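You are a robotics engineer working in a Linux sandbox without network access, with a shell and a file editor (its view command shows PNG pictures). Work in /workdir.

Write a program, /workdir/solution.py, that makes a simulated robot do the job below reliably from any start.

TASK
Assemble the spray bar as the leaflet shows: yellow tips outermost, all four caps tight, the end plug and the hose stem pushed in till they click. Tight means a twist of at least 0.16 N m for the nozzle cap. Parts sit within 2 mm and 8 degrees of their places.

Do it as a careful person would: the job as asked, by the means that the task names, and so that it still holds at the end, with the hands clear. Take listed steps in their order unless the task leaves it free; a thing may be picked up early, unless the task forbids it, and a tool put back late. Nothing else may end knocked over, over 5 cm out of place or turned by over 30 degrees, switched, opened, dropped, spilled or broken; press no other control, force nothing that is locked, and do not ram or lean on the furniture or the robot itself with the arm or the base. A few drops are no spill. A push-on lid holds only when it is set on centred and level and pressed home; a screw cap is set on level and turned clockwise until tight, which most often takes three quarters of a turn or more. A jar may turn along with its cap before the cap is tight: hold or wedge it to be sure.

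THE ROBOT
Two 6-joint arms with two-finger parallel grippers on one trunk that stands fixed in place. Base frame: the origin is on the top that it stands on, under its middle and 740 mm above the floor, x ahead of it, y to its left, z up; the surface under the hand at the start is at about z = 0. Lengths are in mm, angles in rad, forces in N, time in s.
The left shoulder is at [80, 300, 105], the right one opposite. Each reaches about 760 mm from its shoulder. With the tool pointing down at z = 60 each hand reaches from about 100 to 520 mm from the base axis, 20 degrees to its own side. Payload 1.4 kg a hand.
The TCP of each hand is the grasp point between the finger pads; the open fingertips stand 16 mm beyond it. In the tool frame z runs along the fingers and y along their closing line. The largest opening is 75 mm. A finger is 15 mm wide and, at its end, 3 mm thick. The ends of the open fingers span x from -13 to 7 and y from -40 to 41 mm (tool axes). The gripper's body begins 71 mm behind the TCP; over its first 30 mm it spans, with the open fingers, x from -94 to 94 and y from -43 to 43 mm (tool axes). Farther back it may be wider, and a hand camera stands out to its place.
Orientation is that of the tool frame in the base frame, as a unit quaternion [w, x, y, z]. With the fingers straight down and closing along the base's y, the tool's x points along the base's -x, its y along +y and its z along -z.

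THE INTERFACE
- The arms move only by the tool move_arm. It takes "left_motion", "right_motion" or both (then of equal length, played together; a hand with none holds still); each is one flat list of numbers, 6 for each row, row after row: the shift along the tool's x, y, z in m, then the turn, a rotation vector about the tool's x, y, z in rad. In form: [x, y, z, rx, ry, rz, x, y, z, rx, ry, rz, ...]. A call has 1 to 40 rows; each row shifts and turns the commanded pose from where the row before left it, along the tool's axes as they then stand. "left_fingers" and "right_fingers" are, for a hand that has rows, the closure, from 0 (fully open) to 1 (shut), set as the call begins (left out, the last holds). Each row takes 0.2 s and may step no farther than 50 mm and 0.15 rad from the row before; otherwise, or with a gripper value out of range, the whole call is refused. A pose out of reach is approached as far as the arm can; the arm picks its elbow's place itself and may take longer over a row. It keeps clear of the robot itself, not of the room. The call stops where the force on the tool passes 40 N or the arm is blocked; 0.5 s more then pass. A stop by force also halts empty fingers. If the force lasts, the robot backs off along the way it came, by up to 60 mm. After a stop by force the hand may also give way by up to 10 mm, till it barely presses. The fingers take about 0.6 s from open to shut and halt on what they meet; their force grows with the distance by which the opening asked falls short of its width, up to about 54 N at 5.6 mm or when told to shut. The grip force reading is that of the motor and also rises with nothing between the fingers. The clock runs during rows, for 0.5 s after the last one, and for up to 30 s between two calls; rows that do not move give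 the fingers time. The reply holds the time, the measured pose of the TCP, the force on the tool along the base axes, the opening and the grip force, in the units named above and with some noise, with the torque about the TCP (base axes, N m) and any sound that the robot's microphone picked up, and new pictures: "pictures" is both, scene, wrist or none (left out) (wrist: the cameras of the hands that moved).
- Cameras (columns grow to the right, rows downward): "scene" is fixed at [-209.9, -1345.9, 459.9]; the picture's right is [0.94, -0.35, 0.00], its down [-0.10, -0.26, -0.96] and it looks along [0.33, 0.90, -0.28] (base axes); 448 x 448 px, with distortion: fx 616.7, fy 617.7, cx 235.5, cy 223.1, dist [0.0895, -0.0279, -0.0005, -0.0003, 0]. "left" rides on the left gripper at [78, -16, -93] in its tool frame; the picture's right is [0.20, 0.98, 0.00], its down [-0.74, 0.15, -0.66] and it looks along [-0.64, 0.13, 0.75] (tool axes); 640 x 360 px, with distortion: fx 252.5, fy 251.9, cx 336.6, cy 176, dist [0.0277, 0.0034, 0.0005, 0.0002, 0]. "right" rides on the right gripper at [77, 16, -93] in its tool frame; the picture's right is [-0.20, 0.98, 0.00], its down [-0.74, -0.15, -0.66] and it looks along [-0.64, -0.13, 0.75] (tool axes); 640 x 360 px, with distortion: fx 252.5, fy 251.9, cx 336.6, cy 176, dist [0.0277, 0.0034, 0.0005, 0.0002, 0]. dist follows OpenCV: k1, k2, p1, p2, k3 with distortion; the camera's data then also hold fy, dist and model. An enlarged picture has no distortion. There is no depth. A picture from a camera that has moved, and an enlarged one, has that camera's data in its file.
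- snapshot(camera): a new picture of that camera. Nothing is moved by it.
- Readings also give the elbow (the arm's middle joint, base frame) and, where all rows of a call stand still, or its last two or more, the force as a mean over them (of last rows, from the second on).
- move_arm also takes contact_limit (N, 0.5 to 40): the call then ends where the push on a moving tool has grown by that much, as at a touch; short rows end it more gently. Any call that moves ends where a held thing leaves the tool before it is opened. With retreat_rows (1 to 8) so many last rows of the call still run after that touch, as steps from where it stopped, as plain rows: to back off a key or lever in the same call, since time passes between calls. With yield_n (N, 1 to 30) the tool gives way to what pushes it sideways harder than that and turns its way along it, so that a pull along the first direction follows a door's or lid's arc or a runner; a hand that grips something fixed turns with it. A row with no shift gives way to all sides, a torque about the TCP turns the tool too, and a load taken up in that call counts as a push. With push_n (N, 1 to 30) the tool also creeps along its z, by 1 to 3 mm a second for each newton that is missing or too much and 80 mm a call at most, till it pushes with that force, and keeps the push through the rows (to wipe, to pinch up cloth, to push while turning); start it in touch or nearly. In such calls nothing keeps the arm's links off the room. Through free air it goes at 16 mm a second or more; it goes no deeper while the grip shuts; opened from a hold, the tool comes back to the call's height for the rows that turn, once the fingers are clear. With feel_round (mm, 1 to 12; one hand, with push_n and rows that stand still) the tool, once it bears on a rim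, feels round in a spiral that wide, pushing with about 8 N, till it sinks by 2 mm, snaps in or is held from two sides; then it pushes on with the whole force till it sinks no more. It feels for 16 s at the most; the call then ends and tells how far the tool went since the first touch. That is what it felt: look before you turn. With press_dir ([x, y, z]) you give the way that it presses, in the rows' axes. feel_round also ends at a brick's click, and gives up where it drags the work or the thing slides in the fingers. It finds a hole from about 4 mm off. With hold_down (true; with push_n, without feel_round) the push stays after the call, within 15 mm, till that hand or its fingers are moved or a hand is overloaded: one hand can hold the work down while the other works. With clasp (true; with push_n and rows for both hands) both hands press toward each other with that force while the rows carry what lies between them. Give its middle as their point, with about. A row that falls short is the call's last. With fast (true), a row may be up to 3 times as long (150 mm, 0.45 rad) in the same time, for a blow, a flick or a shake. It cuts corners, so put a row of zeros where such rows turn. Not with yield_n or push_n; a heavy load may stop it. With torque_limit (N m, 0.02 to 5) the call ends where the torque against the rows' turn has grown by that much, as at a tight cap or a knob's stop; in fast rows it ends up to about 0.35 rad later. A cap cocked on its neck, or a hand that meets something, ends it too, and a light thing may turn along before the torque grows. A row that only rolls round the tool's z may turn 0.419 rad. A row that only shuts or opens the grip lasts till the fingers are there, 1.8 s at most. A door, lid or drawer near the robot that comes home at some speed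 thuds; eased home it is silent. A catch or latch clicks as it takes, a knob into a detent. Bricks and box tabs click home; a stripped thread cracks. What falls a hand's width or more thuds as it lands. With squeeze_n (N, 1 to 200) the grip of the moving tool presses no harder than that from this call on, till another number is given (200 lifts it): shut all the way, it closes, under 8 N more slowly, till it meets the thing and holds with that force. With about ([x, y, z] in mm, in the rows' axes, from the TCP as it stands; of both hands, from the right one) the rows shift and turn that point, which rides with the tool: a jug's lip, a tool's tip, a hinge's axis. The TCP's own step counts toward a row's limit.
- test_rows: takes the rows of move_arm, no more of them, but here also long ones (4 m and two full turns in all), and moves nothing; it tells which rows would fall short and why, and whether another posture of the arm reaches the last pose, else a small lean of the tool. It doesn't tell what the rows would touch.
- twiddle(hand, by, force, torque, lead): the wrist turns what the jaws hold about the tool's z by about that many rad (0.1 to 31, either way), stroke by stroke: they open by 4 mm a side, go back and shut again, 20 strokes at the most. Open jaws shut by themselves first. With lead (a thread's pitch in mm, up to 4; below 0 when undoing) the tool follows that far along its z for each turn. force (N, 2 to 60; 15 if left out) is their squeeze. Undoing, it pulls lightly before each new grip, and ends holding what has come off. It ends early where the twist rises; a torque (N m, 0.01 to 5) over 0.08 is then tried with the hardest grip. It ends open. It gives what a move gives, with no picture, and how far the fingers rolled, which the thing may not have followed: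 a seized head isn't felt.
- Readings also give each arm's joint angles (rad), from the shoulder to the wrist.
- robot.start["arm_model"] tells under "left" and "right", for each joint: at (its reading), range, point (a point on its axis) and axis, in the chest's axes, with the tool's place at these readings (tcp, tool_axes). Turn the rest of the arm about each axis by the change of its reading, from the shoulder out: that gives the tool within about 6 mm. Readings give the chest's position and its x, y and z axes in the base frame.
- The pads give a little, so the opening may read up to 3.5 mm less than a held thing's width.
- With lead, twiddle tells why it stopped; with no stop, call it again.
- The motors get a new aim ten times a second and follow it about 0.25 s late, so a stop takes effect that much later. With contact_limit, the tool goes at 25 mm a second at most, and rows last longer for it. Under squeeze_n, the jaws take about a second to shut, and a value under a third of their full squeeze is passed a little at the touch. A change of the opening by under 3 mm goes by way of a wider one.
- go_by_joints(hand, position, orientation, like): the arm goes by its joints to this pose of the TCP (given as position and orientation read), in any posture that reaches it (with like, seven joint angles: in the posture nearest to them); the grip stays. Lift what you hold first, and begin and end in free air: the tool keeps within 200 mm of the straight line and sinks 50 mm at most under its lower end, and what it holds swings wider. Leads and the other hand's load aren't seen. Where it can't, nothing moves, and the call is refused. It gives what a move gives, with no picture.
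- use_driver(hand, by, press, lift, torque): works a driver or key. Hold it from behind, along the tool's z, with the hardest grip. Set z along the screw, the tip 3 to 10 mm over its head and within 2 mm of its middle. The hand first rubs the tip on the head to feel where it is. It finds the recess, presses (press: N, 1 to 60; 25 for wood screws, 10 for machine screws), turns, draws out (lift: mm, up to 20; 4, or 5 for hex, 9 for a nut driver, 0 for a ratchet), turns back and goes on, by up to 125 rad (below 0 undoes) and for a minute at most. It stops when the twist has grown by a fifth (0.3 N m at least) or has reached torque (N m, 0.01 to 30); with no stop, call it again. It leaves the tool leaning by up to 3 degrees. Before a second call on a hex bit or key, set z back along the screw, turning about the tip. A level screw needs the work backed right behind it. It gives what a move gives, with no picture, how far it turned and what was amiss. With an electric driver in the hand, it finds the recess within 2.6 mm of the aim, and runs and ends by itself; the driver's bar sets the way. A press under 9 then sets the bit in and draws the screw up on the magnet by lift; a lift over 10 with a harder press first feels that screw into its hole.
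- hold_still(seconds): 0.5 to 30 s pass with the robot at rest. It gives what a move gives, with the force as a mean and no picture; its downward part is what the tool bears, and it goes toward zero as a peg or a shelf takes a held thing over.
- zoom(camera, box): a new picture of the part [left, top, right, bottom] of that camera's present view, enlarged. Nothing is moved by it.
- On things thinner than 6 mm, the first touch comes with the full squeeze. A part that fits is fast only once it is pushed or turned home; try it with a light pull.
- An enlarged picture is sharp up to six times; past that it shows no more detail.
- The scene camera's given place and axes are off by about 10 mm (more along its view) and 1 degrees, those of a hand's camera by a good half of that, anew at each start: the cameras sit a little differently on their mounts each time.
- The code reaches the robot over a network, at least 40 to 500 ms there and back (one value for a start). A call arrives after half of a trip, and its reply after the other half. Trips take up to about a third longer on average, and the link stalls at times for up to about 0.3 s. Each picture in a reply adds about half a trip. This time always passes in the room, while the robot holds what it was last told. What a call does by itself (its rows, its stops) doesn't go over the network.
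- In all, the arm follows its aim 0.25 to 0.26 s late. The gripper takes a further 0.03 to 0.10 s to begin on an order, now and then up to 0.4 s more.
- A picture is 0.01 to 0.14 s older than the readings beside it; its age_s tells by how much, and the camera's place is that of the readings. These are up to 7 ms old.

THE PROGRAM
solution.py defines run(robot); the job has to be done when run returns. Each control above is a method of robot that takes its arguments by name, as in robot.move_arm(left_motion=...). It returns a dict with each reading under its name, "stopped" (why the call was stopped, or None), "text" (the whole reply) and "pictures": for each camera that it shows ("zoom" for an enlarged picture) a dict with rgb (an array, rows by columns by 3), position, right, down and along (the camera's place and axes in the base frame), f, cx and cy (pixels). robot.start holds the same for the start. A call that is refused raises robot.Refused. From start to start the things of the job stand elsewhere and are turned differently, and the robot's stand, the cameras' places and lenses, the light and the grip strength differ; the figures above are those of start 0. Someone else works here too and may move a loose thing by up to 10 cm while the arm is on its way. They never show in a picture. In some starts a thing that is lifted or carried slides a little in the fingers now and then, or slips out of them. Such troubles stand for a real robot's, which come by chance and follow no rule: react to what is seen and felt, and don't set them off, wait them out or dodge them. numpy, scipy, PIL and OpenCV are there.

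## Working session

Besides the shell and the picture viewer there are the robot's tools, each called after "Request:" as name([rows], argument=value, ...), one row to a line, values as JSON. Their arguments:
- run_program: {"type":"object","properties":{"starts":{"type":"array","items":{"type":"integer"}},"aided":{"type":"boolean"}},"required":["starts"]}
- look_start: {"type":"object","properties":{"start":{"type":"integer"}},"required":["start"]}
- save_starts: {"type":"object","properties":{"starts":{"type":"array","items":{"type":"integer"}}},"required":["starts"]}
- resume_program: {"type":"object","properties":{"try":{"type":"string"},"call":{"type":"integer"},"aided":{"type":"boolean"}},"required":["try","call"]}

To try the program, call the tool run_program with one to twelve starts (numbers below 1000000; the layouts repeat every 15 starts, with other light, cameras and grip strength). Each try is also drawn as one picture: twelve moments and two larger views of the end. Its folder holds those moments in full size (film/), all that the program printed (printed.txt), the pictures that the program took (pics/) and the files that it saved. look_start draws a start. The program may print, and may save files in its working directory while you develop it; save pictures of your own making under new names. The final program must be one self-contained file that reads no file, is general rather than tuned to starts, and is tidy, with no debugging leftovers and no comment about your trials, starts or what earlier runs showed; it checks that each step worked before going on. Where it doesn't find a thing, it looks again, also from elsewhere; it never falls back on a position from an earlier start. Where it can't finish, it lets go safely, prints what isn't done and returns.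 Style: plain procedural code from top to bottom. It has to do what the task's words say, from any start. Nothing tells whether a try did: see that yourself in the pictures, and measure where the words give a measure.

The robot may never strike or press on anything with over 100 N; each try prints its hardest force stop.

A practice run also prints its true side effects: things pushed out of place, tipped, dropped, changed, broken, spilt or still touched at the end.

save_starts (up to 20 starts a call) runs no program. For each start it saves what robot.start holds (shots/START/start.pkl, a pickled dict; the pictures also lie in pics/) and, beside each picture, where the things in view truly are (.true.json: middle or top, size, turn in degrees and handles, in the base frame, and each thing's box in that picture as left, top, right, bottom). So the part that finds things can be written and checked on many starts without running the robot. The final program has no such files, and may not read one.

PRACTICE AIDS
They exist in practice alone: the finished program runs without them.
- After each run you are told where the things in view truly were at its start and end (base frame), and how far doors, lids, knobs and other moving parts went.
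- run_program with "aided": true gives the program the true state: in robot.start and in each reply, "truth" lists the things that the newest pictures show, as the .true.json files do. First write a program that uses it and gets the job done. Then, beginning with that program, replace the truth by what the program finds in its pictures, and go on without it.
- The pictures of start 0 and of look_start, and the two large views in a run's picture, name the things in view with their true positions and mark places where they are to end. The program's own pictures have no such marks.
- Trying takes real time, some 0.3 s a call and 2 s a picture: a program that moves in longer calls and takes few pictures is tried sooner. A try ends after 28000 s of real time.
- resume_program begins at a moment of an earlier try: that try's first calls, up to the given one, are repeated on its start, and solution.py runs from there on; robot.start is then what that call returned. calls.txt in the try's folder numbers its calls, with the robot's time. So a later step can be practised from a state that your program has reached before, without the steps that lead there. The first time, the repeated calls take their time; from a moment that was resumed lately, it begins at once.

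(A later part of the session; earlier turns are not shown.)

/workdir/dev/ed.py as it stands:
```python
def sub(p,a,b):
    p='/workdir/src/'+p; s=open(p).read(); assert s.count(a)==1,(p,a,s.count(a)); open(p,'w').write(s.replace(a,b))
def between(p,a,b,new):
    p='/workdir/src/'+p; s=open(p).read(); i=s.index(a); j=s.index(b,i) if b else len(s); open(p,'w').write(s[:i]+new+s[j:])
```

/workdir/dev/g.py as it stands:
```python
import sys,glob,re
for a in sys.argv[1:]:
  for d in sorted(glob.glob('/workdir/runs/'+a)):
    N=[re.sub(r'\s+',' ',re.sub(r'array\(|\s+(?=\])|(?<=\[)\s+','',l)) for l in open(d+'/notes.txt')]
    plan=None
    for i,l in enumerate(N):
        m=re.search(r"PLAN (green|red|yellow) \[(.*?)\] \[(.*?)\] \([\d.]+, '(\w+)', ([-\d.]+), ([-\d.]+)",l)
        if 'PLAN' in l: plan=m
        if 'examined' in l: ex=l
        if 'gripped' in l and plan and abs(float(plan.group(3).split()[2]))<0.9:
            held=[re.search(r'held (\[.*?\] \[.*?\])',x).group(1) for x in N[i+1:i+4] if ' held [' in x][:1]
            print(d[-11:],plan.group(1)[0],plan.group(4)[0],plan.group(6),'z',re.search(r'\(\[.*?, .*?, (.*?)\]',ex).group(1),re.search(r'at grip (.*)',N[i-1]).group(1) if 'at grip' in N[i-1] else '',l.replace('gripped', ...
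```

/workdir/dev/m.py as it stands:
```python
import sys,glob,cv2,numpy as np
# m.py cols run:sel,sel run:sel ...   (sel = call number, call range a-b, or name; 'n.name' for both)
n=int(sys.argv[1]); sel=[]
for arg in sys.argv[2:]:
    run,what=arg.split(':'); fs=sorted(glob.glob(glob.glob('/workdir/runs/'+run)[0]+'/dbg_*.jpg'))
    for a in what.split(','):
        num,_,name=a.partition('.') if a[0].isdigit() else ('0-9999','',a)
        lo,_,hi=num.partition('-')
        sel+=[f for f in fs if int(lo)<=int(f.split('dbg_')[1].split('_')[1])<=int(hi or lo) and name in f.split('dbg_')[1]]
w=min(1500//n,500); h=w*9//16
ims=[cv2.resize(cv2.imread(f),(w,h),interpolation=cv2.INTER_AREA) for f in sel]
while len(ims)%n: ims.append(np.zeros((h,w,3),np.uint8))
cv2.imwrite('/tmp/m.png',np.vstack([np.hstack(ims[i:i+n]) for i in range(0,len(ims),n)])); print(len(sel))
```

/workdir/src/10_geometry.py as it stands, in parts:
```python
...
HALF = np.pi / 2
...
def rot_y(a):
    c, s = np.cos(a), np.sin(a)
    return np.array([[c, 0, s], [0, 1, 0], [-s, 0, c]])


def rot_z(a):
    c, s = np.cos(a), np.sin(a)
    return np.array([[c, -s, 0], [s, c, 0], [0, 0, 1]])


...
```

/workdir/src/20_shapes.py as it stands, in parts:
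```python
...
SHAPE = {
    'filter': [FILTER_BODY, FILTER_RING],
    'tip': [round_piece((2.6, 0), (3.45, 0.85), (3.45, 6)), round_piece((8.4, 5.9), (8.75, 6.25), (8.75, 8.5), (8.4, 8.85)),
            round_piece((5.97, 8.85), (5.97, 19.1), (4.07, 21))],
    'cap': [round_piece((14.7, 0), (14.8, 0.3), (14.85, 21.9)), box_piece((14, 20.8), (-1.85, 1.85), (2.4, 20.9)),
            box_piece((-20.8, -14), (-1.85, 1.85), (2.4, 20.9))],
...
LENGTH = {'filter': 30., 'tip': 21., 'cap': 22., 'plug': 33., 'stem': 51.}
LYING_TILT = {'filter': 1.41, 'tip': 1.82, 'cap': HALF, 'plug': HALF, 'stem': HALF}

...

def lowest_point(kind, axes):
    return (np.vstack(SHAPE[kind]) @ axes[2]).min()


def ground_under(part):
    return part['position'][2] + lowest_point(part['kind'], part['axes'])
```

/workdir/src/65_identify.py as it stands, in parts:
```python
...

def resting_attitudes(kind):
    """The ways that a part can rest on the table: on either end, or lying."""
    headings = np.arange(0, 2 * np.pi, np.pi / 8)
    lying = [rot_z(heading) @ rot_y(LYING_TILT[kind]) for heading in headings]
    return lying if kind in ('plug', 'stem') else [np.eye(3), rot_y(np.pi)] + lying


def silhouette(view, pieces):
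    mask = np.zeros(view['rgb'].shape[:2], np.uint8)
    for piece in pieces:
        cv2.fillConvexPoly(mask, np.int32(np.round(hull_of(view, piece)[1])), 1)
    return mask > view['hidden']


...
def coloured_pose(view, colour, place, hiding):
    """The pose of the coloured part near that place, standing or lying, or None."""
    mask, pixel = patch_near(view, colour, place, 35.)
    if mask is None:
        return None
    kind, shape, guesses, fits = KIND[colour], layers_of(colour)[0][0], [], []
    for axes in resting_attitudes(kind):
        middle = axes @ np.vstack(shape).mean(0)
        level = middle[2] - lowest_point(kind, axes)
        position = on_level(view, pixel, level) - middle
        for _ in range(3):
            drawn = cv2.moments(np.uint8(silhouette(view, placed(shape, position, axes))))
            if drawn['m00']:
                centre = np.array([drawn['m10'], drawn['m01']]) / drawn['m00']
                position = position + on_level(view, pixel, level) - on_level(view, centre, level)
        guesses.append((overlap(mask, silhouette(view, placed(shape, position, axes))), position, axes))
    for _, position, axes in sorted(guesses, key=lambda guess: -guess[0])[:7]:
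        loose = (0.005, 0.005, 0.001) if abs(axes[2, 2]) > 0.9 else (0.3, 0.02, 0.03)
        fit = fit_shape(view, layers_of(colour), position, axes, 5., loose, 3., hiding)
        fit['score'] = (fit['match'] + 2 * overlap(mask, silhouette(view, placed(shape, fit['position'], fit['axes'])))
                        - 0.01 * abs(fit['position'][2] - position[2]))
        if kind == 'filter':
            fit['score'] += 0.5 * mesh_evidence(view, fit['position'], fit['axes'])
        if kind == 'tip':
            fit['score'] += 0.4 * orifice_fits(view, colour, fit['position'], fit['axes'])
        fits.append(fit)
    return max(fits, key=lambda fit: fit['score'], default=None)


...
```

```bash
cd /workdir && python dev/g.py '01[9]*' '02[0-3]*' 2>&1| cut -c1-200; sed -n '/^279 /,/^450 /p' runs/023_start38/notes.txt | cut -c1-220
```

```text
019_start15 y r 2.17 z 11.5 [1.2 0. 0.1]  117  16.2 26.8 [-0.8 0. 12.6]  [-1.7 -0.2 1.] [0.2 -1.7 -0.5]
019_start23 g l 1.74 z 10.4 [-1.6 0. -0.]  92  16.4 27.1 [0.7 -0. 11.]  [-1.6 0.8 1.] [-0.4 0.2 0.5]
019_start23 g l 0.96 z 6.5 [-0.4 -0.7 -0.1]  110  16.4 27.5 [4. -0. 12.5]  [-2.4 1.4 5.2] [-0.3 -0.4 -1.2]
019_start23 y r 1.98 z 13.1 [-0. -0.4 0.7]  137  10.5 30.0 [0.3 -0. 12.5]  [8.6 3.2 -0.8] [7. -2.4 -3.7]
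Traceback (most recent call last):
  File "/workdir/dev/g.py", line 4, in <module>
    N=[re.sub(r'\s+',' ',re.sub(r'array\(|\s+(?=\])|(?<=\[)\s+','',l)) for l in open(d+'/notes.txt')]
                                                                                ~~~~^^^^^^^^^^^^^^^^
FileNotFoundError: [Errno 2] No such file or directory: '/workdir/runs/020_start6/notes.txt'
279 PLAN yellow [ 147.9 -381.2    0. ] [0. 0. 1.] (3.6, 'right', 4.71, 0.0, 0, array([ 338.8, -326. ,   78. ])) 2.4
284  examined (array([ 137.2, -383.2,   13.3]), array([ 1. ,  0.1, -0.3]), 1.0) [('ay tip', [149, -383, 8], 104)]
324 PLAN yellow [ 137.2 -383.2   13.3] [ 1.   0.1 -0.3] (4.5, 'right', 0.26, 1.98, None, array([ 140.2, -140. ,   10.6])) 18.6
327  examined (array([ 137.1, -381.2,   14.2]), array([ 1. ,  0.1, -0.2]), 1.0) [('ay tip', [149, -383, 8], 104)]
329   pick miss [-1.2 -0.5 -0. ]
331   at grip [-1.4 -0.9 -0.1]
332   gripped 0.1 44.6 [ 1.4 -0.  12.5]
334 MISS
365 PLAN yellow [ 137.5 -382.6   13.8] [ 1.   0.1 -0.2] (5.5, 'right', 3.67, -1.67, None, array([ 140.2, -140. ,   10.6])) 17.6
368  examined None []
368 MISS
368 LOST None
389 green 0 []
389 yellow 2 [(array([ 403., -229.,   10.]), 9), (array([ 115., -409.,   11.]), 4)]
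389 red 2 [(array([134., -59.,  13.]), 10), (array([413., -98.,  11.]), 8)]
389 black 4 [(array([287., -13.,  11.]), 10.0), (array([ 347., -461.,   11.]), 10.0), (array([515.,  99.,  11.]), 9.9), (array([  45., -449.,   11.]), 9.8), (array([ 317., -107.,   11.]), 3.1)]
389 orange 1 [(array([266., 129.,  10.]), 8)]
389 blue 1 [(array([ 289., -546.,   10.]), 10)]
394 PLAN yellow [ 115.3 -409.     0. ] [0. 0. 1.] (5.7, 'right', 0.0, 0.0, 0, array([ 338.8, -326. ,   78. ])) 1.6
396 REFUSED [ 115.3 -409.    67. ] [-0.9 -0.5  2.6  1.   1.6 -0.9]
397 PLAN yellow [ 115.3 -409.     0. ] [0. 0. 1.] (6.1, 'right', 0.0, -0.2, 0, array([ 338.8, -326. ,   78. ])) 1.1
400  examined (array([ 103.9, -405.6,   15.1]), array([ 0.9, -0.2, -0.3]), 1.0) [('ay tip', [116, -410, 8], 104)]
409 PLAN yellow [ 103.9 -405.6   15.1] [ 0.9 -0.2 -0.3] (6.1, 'right', 0.26, 1.25, 3, array([338.8, -92. ,  78. ])) 1.4
412  examined (array([ 104. , -405.7,   15.2]), array([ 0.9, -0.2, -0.3]), 1.0) [('ay tip', [116, -410, 8], 104)]
414   pick miss [ 0.8 -0.9  1.2]
416   at grip [ 0.5 -0.3 -1.6]
418   at grip [ 0.8 -0.3 -0.9]
419   gripped 0.0 44.4 [-1.  0. 16.]
421 MISS
431 PLAN yellow [ 104.2 -405.9   15.3] [ 0.9 -0.2 -0.3] (7.6, 'right', 0.0, 1.25, 0, array([ 338.8, -326. ,   78. ])) 1.4
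434  examined (array([  96.8, -399.4,   20.5]), array([ 0., -0., -1.]), 0.58) [('ay tip', [100, -402, 9], 46)]
515 PLAN yellow [  96.8 -399.4   20.5] [ 0. -0. -1.] (12.5, 'right', 1.05, 2.56, None, array([130. ,  10.5,  13.4])) 47.5
517 REFUSED [  99.9 -404.6   57.8] [-1.1  0.3  2.3  1.1  1.6 -0.1]
581 PLAN yellow [  96.8 -399.4   20.5] [ 0. -0. -1.] (13.4, 'right', 1.31, 2.56, None, array([130. ,  10.5,  13.4])) 50.6
583 REFUSED [  98.4 -405.2   57.8] [-1.3  0.3  2.3  1.1  1.6 -0. ]
647 PLAN yellow [  96.8 -399.4   20.5] [ 0. -0. -1.] (14.3, 'right', 0.79, 2.56, None, array([130. ,  10.5,  13.4])) 42.6
650  examined (array([  88.5, -396. ,   13.9]), array([ 0.9, -0.4, -0.3]), 0.53) [('ay tip', [100, -402, 9], 46)]
650 MISS
650 LOST None
671 green 0 []
671 yellow 2 [(array([ 403., -229.,   10.]), 10), (array([  97., -399.,   13.]), 3)]
671 red 2 [(array([134., -59.,  14.]), 15), (array([413., -98.,  10.]), 12)]
671 black 4 [(array([287., -13.,  11.]), 10.0), (array([ 347., -461.,   11.]), 10.0), (array([515.,  99.,  11.]), 9.9), (array([  47., -451.,   11.]), 8.8), (array([ 319., -313.,   11.]), 3.4), (array([ 319., -105.,   11
671 orange 1 [(array([266., 130.,  11.]), 12)]
671 blue 1 [(array([ 289., -546.,    9.]), 8)]
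671 PLAN yellow [ 403.4 -229.     0. ] [0. 0. 1.] (2.0, 'right', 0.0, 0.15, 3, array([338.8, -92. ,  78. ])) 1.1
674  examined (array([ 404.7, -227.9,   -1. ]), array([0., 0., 1.]), 1.0) [('ay tip', [405, -230, 11], 0)]
676   pick miss [-0.3  0.3 -0.5]
678   at grip [-0.4 -1.7 -1.1]
679   gripped 10.6 29.9 [-0.3 -0.  12.2]
683   held [-0.9  0.2  0.2] [-0.2 -0.1  1.1] 1.0 27
683   goal [339.9 -91.3  77.2] 1.0 72
683   aside [-0.3 -0.3  0. ] gap 20.2 askew 0.5
685   held [ 0.3  0.1 -0.6] [-0.  -0.7 -0.1] 1.0 27
685   goal [339.4 -91.1  77.7] 1.0 55
685   aside [ 0.1 -0.   0. ] gap 7.3 askew 1.3
686   set in 0.7 [0.7, 0.9, 2.2]
689   seated True [0.8 0.4 0.4] [('filter', [340, -93, 69], 0), ('ay tip', [340, -92, 89], 0)]
693 PLAN yellow [  96.9 -399.3    0. ] [0. 0. 1.] None 2.4
698  examined (array([ 102.8, -400.7,   12.3]), array([-1. ,  0. , -0.2]), 0.58) [('ay tip', [100, -402, 9], 46)]
896 PLAN yellow [ 102.8 -400.7   12.3] [-1.   0.  -0.2] None 82.7
900  examined (array([ 102.1, -400.8,   11.2]), array([-1. ,  0. , -0.2]), 0.57) [('ay tip', [100, -402, 9], 46)]
1049 PLAN yellow [ 102.1 -400.8   11.2] [-1.   0.  -0.2] None 72.7
1053  examined (array([ 101.9, -401.1,   10.9]), array([-1. ,  0. , -0.2]), 0.57) [('ay tip', [100, -402, 9], 46)]
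1201 PLAN yellow [ 101.9 -401.1   10.9] [-1.   0.  -0.2] None 73.9
1205  examined (array([ 101.8, -401.1,   10.3]), array([-1. ,  0. , -0.2]), 0.56) [('ay tip', [100, -402, 9], 46)]
1354 PLAN yellow [ 101.8 -401.1   10.3] [-1.   0.  -0.2] None 82.9
1358  examined (array([ 101.9, -400.9,   10.7]), array([-1. ,  0. , -0.2]), 0.55) [('ay tip', [100, -402, 9], 46)]
1502 PLAN yellow [ 101.9 -400.9   10.7] [-1.   0.  -0.2] None 82.2
1506  examined (array([ 102.3, -401. ,   11.1]), array([-1. ,  0. , -0.2]), 0.56) [('ay tip', [100, -402, 9], 46)]
1648 PLAN yellow [ 102.3 -401.    11.1] [-1.   0.  -0.2] None 84.1
1652  examined (array([ 101.9, -401. ,   11.1]), array([-1. ,  0. , -0.2]), 0.57) [('ay tip', [100, -402, 9], 46)]
1794 PLAN yellow [ 101.9 -401.    11.1] [-1.   0.  -0.2] None 80.9
1798  examined (array([ 102.2, -400.9,   11.4]), array([-1. ,  0. , -0.2]), 0.56) [('ay tip', [100, -402, 9], 46)]
1941 PLAN yellow [ 102.2 -400.9   11.4] [-1.   0.  -0.2] None 84.5
1945  examined (array([ 102.6, -400.6,   12.1]), array([-1. ,  0. , -0.2]), 0.57) [('ay tip', [100, -402, 9], 46)]
2087 PLAN yellow [ 102.6 -400.6   12.1] [-1.   0.  -0.2] None 82.4
2091  examined (array([  95.1, -403.8,    1.4]), array([-1. ,  0.2, -0.2]), 0.68) [('ay tip', [100, -402, 9], 46)]
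2250 PLAN yellow [  95.1 -403.8    1.4] [-1.   0.2 -0.2] None 80.0
2254  examined (array([ 101.7, -401.2,   10.6]), array([-1. ,  0. , -0.2]), 0.57) [('ay tip', [100, -402, 9], 46)]
2396 PLAN yellow [ 101.7 -401.2   10.6] [-1.   0.  -0.2] None 71.6
2400  examined (array([ 101.8, -400.9,   10.4]), array([-1. ,  0. , -0.2]), 0.58) [('ay tip', [100, -402, 9], 46)]
2542 PLAN yellow [ 101.8 -400.9   10.4] [-1.   0.  -0.2] None 57.4
2546  examined (array([ 101.5, -401.2,   10.2]), array([-1. ,  0. , -0.2]), 0.57) [('ay tip', [100, -402, 9], 46)]
2688 PLAN yellow [ 101.5 -401.2   10.2] [-1.   0.  -0.2] None 64.9
2692  examined (array([ 102.6, -401.1,   11.9]), array([-1. ,  0. , -0.2]), 0.57) [('ay tip', [100, -402, 9], 46)]
```

```bash
cd /workdir && python dev/g.py '021*' '022*' '023*' 2>&1| cut -c1-200; python dev/m.py 3 023_start38:327,329,331,412,414,418
```

```text
021_start15 g r 1.11 z 2.8 [0.4 -0.2 -0.4]  58  16.0 26.3 [3.7 -0. 13.]  [-3.4 -1. 5.7] [-1.6 -3.3 -1.3]
021_start15 y r 2.17 z 11.5 [2. -0.2 0.]  147  16.2 26.4 [-0.2 -0. 14.6]  [-1.8 -0.3 0.5] [-0.9 -2. -0.5]
021_start15 y r 1.24 z 8.9 [1. -0.6 -0.7]  165  10.7 27.2 [-0.6 0. 14.8]  [0.9 -0. 1.2] [0.5 1.1 1.5]
021_start23 g l 1.75 z 12. [-0.1 -1.4 0.4]  154  16.6 28.0 [0.7 0. 11.7]  [-2.2 0.8 -1.4] [-0.2 0.1 1.9]
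021_start23 g l 0.96 z 7.5 [0.2 -1.5 0.6]  172  15.9 28.8 [3.9 -0. 12.9]  [0.9 1.3 3.2] [0.4 0.9 -2.3]
021_start23 y r 1.98 z 13.4 [1.1 0.2 -0.8]  261  16.2 27.1 [-0.8 0. 14.4]  [0.3 1. 0.3] [1.3 -0.7 -0.7]
021_start23 y l -1.29 z 14.4 [-0.4 -0.9 -0.4]  281  10.9 29.5 [-2.6 -0. 14.4]  [-0.9 0.7 -0.2] [-0.2 0.3 1.2]
021_start23 y l 1.24 z 10.8 [0.5 -0.8 -0.3]  324  10.8 25.9 [0.6 0. 15.9]  [-1.1 1.4 3.3] [1. 0.1 -2.8]
021_start27 g l 1.56 z 2.6 [0.8 0.3 1.1]  124  16.3 27.1 [2.6 0. 8.6]  [-1.2 0.1 0.5] [-0.1 2.5 -1.1]
021_start27 g l 1.11 z 2.6 [-1.8 0.4 -0.2]  140  16.4 28.8 [2.8 -0. 11.3]  [-3.8 0.3 4.4] [0.6 -7.7 -1.]
Traceback (most recent call last):
  File "/workdir/dev/g.py", line 4, in <module>
    N=[re.sub(r'\s+',' ',re.sub(r'array\(|\s+(?=\])|(?<=\[)\s+','',l)) for l in open(d+'/notes.txt')]
                                                                                ~~~~^^^^^^^^^^^^^^^^
FileNotFoundError: [Errno 2] No such file or directory: '/workdir/runs/022_start21/notes.txt'
6
```

View /tmp/m.png

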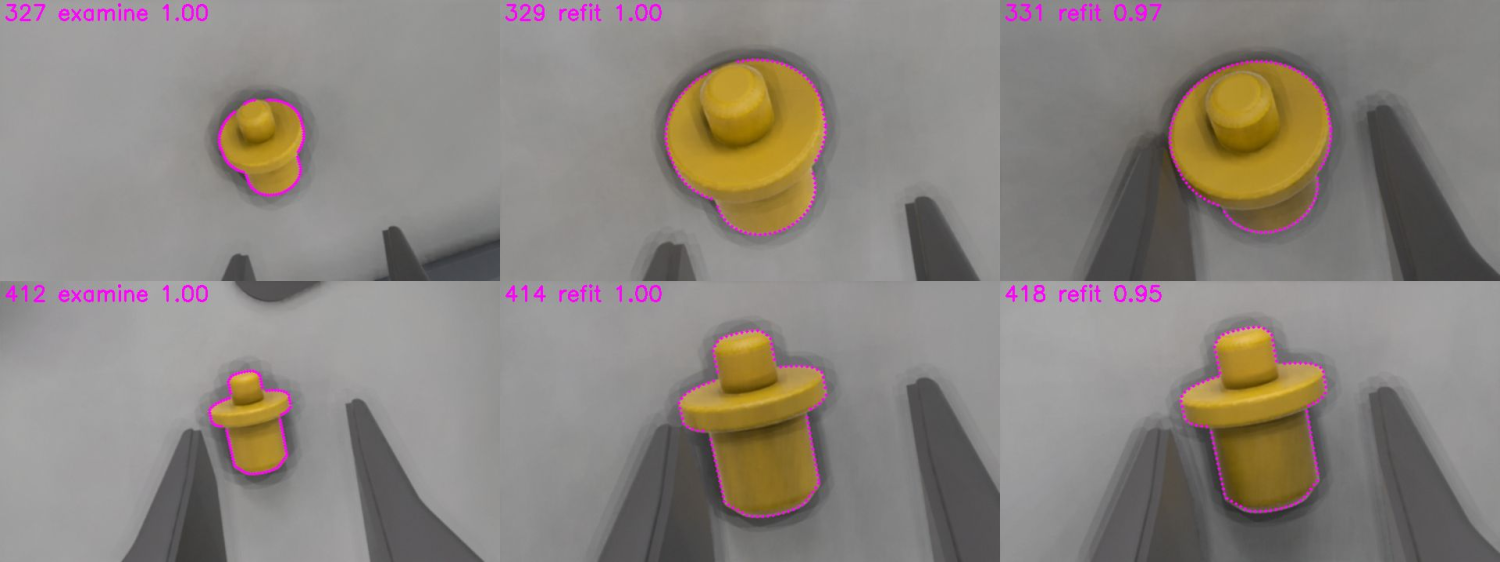

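```bash
cd /workdir && sed -i 's/^    N=\[re.sub/    if not glob.glob(d+"\/notes.txt"): continue\n    N=[re.sub/' dev/g.py && python dev/g.py '023*' | cut -c1-200; sed -n '/^158 /,/^279 /p' runs/023_start38/notes.txt | cut -c1-170 | grep -v "pick miss"
```

```text
023_start21 r r -1.24 z 12.9 [0.8 -0.6 -1.]  263  9.9 30.5 [1.2 0. 16.8]  [-3.1 0.8 1.7] [-0.2 0.6 0.4]
023_start21 r l -1.28 z 12.7 [0.4 0.2 -1.3]  290  10.8 27.5 [-1.3 0. 16.1]  [-0.7 -0.9 0.7] [-0.5 0.7 1.1]
023_start21 r l 1.24 z 12.2 [0.6 -0.8 0.4]  324  10.7 27.0 [1. -0. 13.6]  [0.8 -0.9 1.7] [-1.2 -1.6 1.5]
023_start30 y r 2.17 z 11.5 [0. 0.4 -1.4]  112  16.2 26.7 [0.6 0. 12.6]  [-2.3 -0.5 0.2] [0.2 -1.1 0.3]
023_start30 y r 1.23 z 8.6 [-1.3 0. -0.2]  132  10.9 27.6 [-0. 0. 14.4]  [0.6 -0.4 1.7] [0.1 0.3 -1.6]
023_start32 g l 0.95 z 1.1 [-1. -0.4 -0.2]  55  16.0 26.0 [3.4 -0. 13.2]  [-0.8 -0.1 1.5] [-0.4 -0.4 -0.7]
023_start33 y r 1.21 z 15.9 [-0.2 -0. -0.4]  191  10.6 28.1 [0.1 0. 14.4]  [0.7 0.4 1.3] [0.1 -0.3 -2.6]
023_start36 g l 1.56 z 5.6 [0.8 -0.8 -0.3]  117  16.5 26.5 [2.3 -0. 10.]  [-1.2 -0. 0.1] [0.2 0.1 1.2]
023_start36 g l 0.96 z 5.4 [0.6 -0.8 -0.3]  136  16.5 26.9 [3.3 0. 12.1]  [-1.2 0.4 2.8] [0.4 -0.4 0.1]
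023_start38 g l 1.74 z 12.1 [0.2 -0.2 -0.4]  150  16.1 27.1 [1.8 -0. 11.2]  [-1.4 0. 0.] [-0.3 0.2 -1.7]
023_start38 g l 0.96 z 7.5 [0.7 -0.7 0.3]  172  16.3 27.4 [3.7 -0. 11.9]  [-1.6 1.2 2.7] [0.7 -0.1 0.2]
023_start38 g l 1.11 z 5.4 [0.4 -1.8 -0.4]  194  16.4 27.5 [5.3 -0. 12.2]  [-0.8 -0. 1.3] [-0.5 -0.9 -0.4]
023_start38 g r 1.11 z 6.3 [0.3 0.2 0.]  260  16.7 27.4 [3.5 0. 11.6]  [-0.9 -1.4 2.8] [1. -3.3 0.1]
023_start38 y r 1.98 z 14.2 [-1.4 -0.9 -0.1]  332  0.1 44.6 [1.4 -0. 12.5] 
023_start38 y r 1.25 z 15.2 [0.8 -0.3 -0.9]  419  0.0 44.4 [-1. 0. 16.] 
023_start39 g l -1.25 z 4.3 [1.1 -0.5 -1.2]  110  16.5 27.2 [-6.9 0. 11.9]  [0.3 0.7 0.1] [-0.7 0.4 0.8]
023_start39 g l 0.95 z 3.7 [0.5 -0.3 1.3]  129  16.6 28.0 [4. 0. 12.2]  [1.3 1.2 2.1] [-0.1 0.4 2.9]
158 laid down [276.8  52.7   6.9] [0.9 0.5 0.2]
158 PLAN green [276.8  52.7   6.9] [0.9 0.5 0.2] (5.4, 'left', 0.0, 0.96, 1, array([ 338.8, -248. ,   54. ])) 1.0
161  examined (array([273.9,  51.5,   7.5]), array([0.9, 0.4, 0.1]), 1.0) [('filter', [289, 58, 7], 81)]
169   at grip [ 0.4 -0.3 -2.4]
171   at grip [ 0.7 -0.7  0.3]
172   gripped 16.3 27.4 [ 3.7 -0.  11.9]
176   held [-1.6  1.2  2.7] [ 0.7 -0.1  0.2] 1.0 26
176   goal [ 345.  -255.3   50.9] 0.44 21
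176   aside [ 4.3 -3.8  0. ] gap 30.1 askew 1.7
178   held [ 0.1  0.2 -0.4] [ 0.3 -1.1  0. ] 1.0 26
178   goal [ 344.9 -255.4   51.7] 0.46 22
178 MISS
182   held [ 0.6  0.  -1. ] [ 0.2 -0.6 -0. ] 1.0 26
186 laid down [403.6 -33.7   6.1] [0.5 0.9 0.2]
186 PLAN green [403.6 -33.7   6.1] [0.5 0.9 0.2] (5.8, 'left', 0.0, 1.11, 1, array([ 338.8, -248. ,   54. ])) 0.9
189  examined (array([403. , -34.5,   5.4]), array([0.5, 0.9, 0.2]), 0.98) [('filter', [410, -22, 7], 81)]
193   at grip [ 0.4 -1.8 -0.4]
194   gripped 16.4 27.5 [ 5.3 -0.  12.2]
198   held [-0.8 -0.   1.3] [-0.5 -0.9 -0.4] 1.0 24
198   goal [ 347.6 -250.5   51.6] 0.55 26
198   aside [ 1.6 -0.6  0. ] gap 23.9 askew 1.6
200   held [-0.3 -0.1  0.7] [-0.1  2.  -0.1] 1.0 26
200   goal [ 347.5 -250.7   54.4] 0.63 30
200   aside [-8.   2.9  0. ] gap 9.5 askew 2.0
202   held [-1.6  1.5  1.6] [ 3.2 -0.2  1.6] 1.0 26
202   goal [ 347.  -250.7   56. ] 0.64 34
202   aside [ 2.4 -0.7  0. ] gap 6.4 askew 3.1
204   held [-6.9 -1.   7.7] [ 0.4 -7.5 -0.2] 0.89 24
204   goal [ 346.7 -251.    55.9] 0.63 33
204   aside [11.6 -2.9  0. ] gap 8.6 askew 7.5
206   held [-0.2 -0.2  0.2] [-0.5 -0.1 -0.3] 0.83 23
206   goal [ 347.3 -250.    56.6] 0.45 23
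206   aside [-0.9 -3.2  0. ] gap 9.2 askew 1.2
208   held [-0.1 -0.1  0.1] [-0.1  0.1 -0. ] 0.83 23
208   goal [ 347.4 -250.3   57.8] 0.55 27
208   aside [-1.9  0.8  0. ] gap 8.3 askew 0.3
209 MISS
213   held [ 0.5  1.1 -0.4] [-0.3  3.1 -0.5] 0.81 23
217 laid down [ 114.4 -139.9    3.8] [1.  0.  0.2]
230 PLAN green [ 114.4 -139.9    3.8] [1.  0.  0.2] (6.1, 'right', 0.26, 1.12, 1, array([ 338.8, -248. ,   54. ])) 5.9
233  examined (array([ 103.1, -137.5,    6.3]), array([ 1. , -0. ,  0.2]), 1.0) [('filter', [120, -139, 7], 81)]
248 PLAN green [ 103.1 -137.5    6.3] [ 1.  -0.   0.2] (5.7, 'right', 0.0, 1.11, 1, array([ 338.8, -248. ,   54. ])) 4.1
251  examined (array([ 103.3, -137.5,    6.3]), array([ 1. , -0. ,  0.2]), 1.0) [('filter', [120, -139, 7], 81)]
257   at grip [ 0.7  0.5 -1.6]
259   at grip [0.3 0.2 0. ]
260   gripped 16.7 27.4 [ 3.5  0.  11.6]
264   held [-0.9 -1.4  2.8] [ 1.  -3.3  0.1] 0.95 28
264   goal [ 342.  -239.7   52.6] 0.89 40
264   aside [-0.7 -7.7  0. ] gap 21.8 askew 3.6
266   held [-0.6  0.1  0.5] [-0.3 -0.8 -1.2] 0.95 26
266   goal [ 339.9 -246.1   54.3] 0.79 42
266   aside [1.6 7.3 0. ] gap 3.3 askew 0.8
268   held [-0.8 -0.4  1. ] [-0.7 -0.5  0.8] 0.98 27
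268   goal [ 339.9 -246.6   54.1] 0.81 42
268   aside [0.3 1.8 0. ] gap 5.0 askew 1.0
270   held [-0.3  0.   0.4] [-0.2 -0.5  0.4] 0.89 29
270   goal [ 340.  -245.9   54. ] 0.74 37
270   aside [ 1.4 -0.2  0. ] gap 5.0 askew 0.7
271   set in 11.6 [-0.5, -2.3, 6.3]
272   set in 7.7 [-3.1, -4.6, 11.9]
273   set in 4.4 [-5.5, -6.6, 15.0]
274   set in -2.6 [-5.7, -6.9, 15.4]
277   seated True [-0.6  0.1 -0.2] [('filter', [340, -249, 69], 0)]
279 PLAN yellow [ 147.9 -381.2    0. ] [0. 0. 1.] (3.6, 'right', 4.71, 0.0, 0, array([ 338.8, -326. ,   78. ])) 2.4
```

```bash
cd /workdir && cat dev/m.py; python dev/m.py 4 023_start38:168-174,196-215
```

```text
import sys,glob,cv2,numpy as np
# m.py cols run:sel,sel run:sel ...   (sel = call number, call range a-b, or name; 'n.name' for both)
n=int(sys.argv[1]); sel=[]
for arg in sys.argv[2:]:
    run,what=arg.split(':'); fs=sorted(glob.glob(glob.glob('/workdir/runs/'+run)[0]+'/dbg_*.jpg'))
    for a in what.split(','):
        num,_,name=a.partition('.') if a[0].isdigit() else ('0-9999','',a)
        lo,_,hi=num.partition('-')
        sel+=[f for f in fs if int(lo)<=int(f.split('dbg_')[1].split('_')[1])<=int(hi or lo) and name in f.split('dbg_')[1]]
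w=min(1500//n,500); h=w*9//16
ims=[cv2.resize(cv2.imread(f),(w,h),interpolation=cv2.INTER_AREA) for f in sel]
while len(ims)%n: ims.append(np.zeros((h,w,3),np.uint8))
cv2.imwrite('/tmp/m.png',np.vstack([np.hstack(ims[i:i+n]) for i in range(0,len(ims),n)])); print(len(sel))
17
```

View /tmp/m.png

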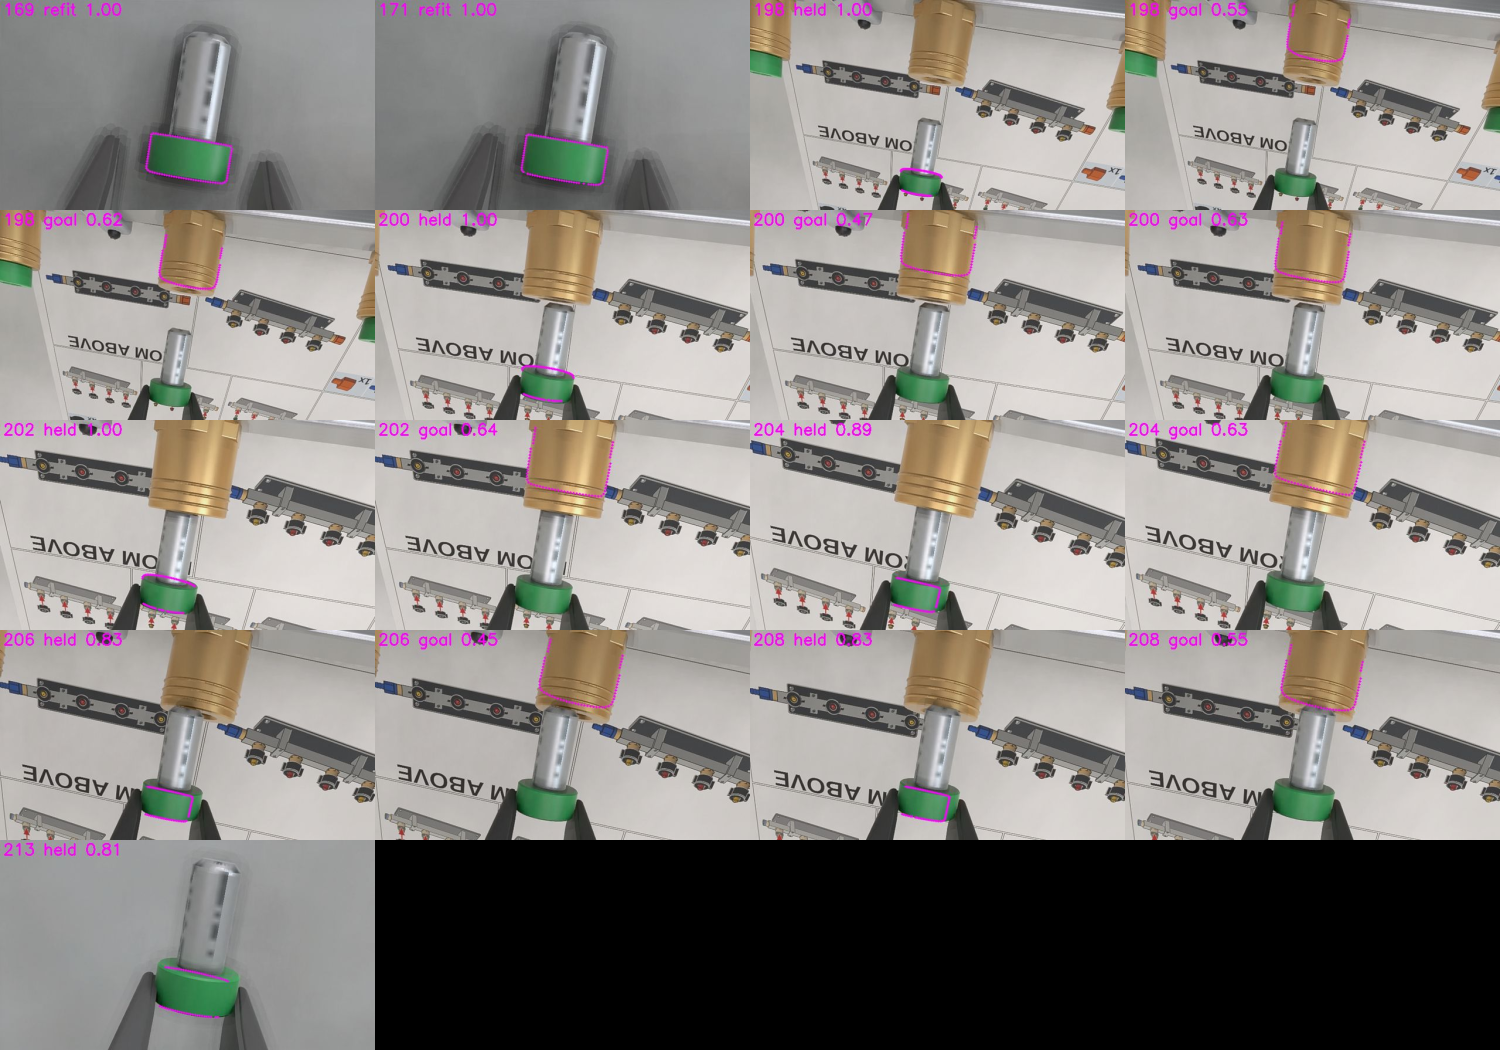

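```bash
cd /workdir && cp -r src /tmp/src_before_023fix && grep -n "LYING_TILT\|opening_for\|HOLD\[" src/*.py | cut -c1-170 && cat > /tmp/p.py <<'EOF'
exec(open('dev/ed.py').read())
sub('src/20_shapes.py',"LYING_TILT = {'filter': 1.41, 'tip': 1.82, 'cap': HALF, 'plug': HALF, 'stem': HALF}",
"RESTING_TILTS = {'filter': (0., 1.41, np.pi), 'tip': (0., 0.8, 1.82, np.pi), 'cap': (0.,), 'plug': (HALF,), 'stem': (HALF,)}")
between('src/20_shapes.py','def lowest_point','def ground_under','''def lowest_point(kind, axes):
    return (np.vstack(SHAPE[kind]) @ axes[2]).min()


def attitudes_at(tilt, count):
    """The axes of a part that rests at this tilt, for so many headings unless it stands on end."""
    headings = np.arange(count if np.sin(tilt) > 0.1 else 1) * 2 * np.pi / count
    return [rot_z(heading) @ rot_y(tilt) for heading in headings]


''')
between('src/65_identify.py','def resting_attitudes','def silhouette','')
sub('src/65_identify.py',"    for axes in resting_attitudes(kind):","    for axes in [axes for tilt in RESTING_TILTS[kind] for axes in attitudes_at(tilt, 16)]:")
EOF
cat dev/ed.py
```

```text
src/20_shapes.py:45:LYING_TILT = {'filter': 1.41, 'tip': 1.82, 'cap': HALF, 'plug': HALF, 'stem': HALF}
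src/65_identify.py:14:    lying = [rot_z(heading) @ rot_y(LYING_TILT[kind]) for heading in headings]
src/70_plan.py:17:    along, width, limit = HOLD[part['kind']]
src/70_plan.py:35:def opening_for(part, spin):
src/70_plan.py:36:    return max(HOLD[part['kind']][1], 42 * np.sin(wing_angle(part, spin) + 0.1)) + 12.
src/70_plan.py:98:        cost = column_cost(job, solids, hand, column, hand_balls(hand, opening_for(part, spin)), least)
src/70_plan.py:116:    balls, best = hand_balls(hand, HOLD[kind][1] + 8), (np.inf, 0.)
src/70_plan.py:126:            cost += 4 * (goal['place'] is not None and HOLD[kind][1] < 20 and in_hand[1][0, 2] > 0.7)
src/70_plan.py:174:    tilt = 0. if is_upright(part) else 2. if upside_down else LYING_TILT[kind]
src/75_handle.py:73:    return part is not None and HOLD[part['kind']][1] - 7 < job['reply'][hand + '_width'] < HOLD[part['kind']][1] + 14
src/75_handle.py:87:    part['in hand'] = position - [0, position[1] + HOLD[part['kind']][0] * axes[1, 2], 0], axes
src/75_handle.py:89:    note('  gripped', job['reply'][hand + '_width'], job['reply'][hand + '_finger_force'], part['in hand'][0] + HOLD[part['kind']][0] * axes[:, 2])  #
src/75_handle.py:95:    set_fingers(job, hand, max(job['reply'][hand + '_width'], HOLD[part['kind']][1]) + 12)
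src/75_handle.py:141:        along, best = HOLD[part['kind']][0], 1.15 * fit['match'] * fit['seen']
src/75_handle.py:192:    for tilt in sorted({0. if part['kind'] in ('filter', 'tip', 'cap') else HALF, LYING_TILT[part['kind']]}):
src/80_fitting.py:164:            travel(job, hand, *start, -UP, HOLD[part['kind']][1] + 12)
src/80_fitting.py:209:        reply = turn_round(job, hand, cap, (position - UP, axes), -HALF, HOLD['cap'][1], torque_limit=CAP_TWIST)
src/90_main.py:45:    if not travel(job, hand, position + 40 * UP, axes, -UP, opening_for(part, plan['spin']), 42.):
def sub(p,a,b):
    p='/workdir/src/'+p; s=open(p).read(); assert s.count(a)==1,(p,a,s.count(a)); open(p,'w').write(s.replace(a,b))
def between(p,a,b,new):
    p='/workdir/src/'+p; s=open(p).read(); i=s.index(a); j=s.index(b,i) if b else len(s); open(p,'w').write(s[:i]+new+s[j:])
```

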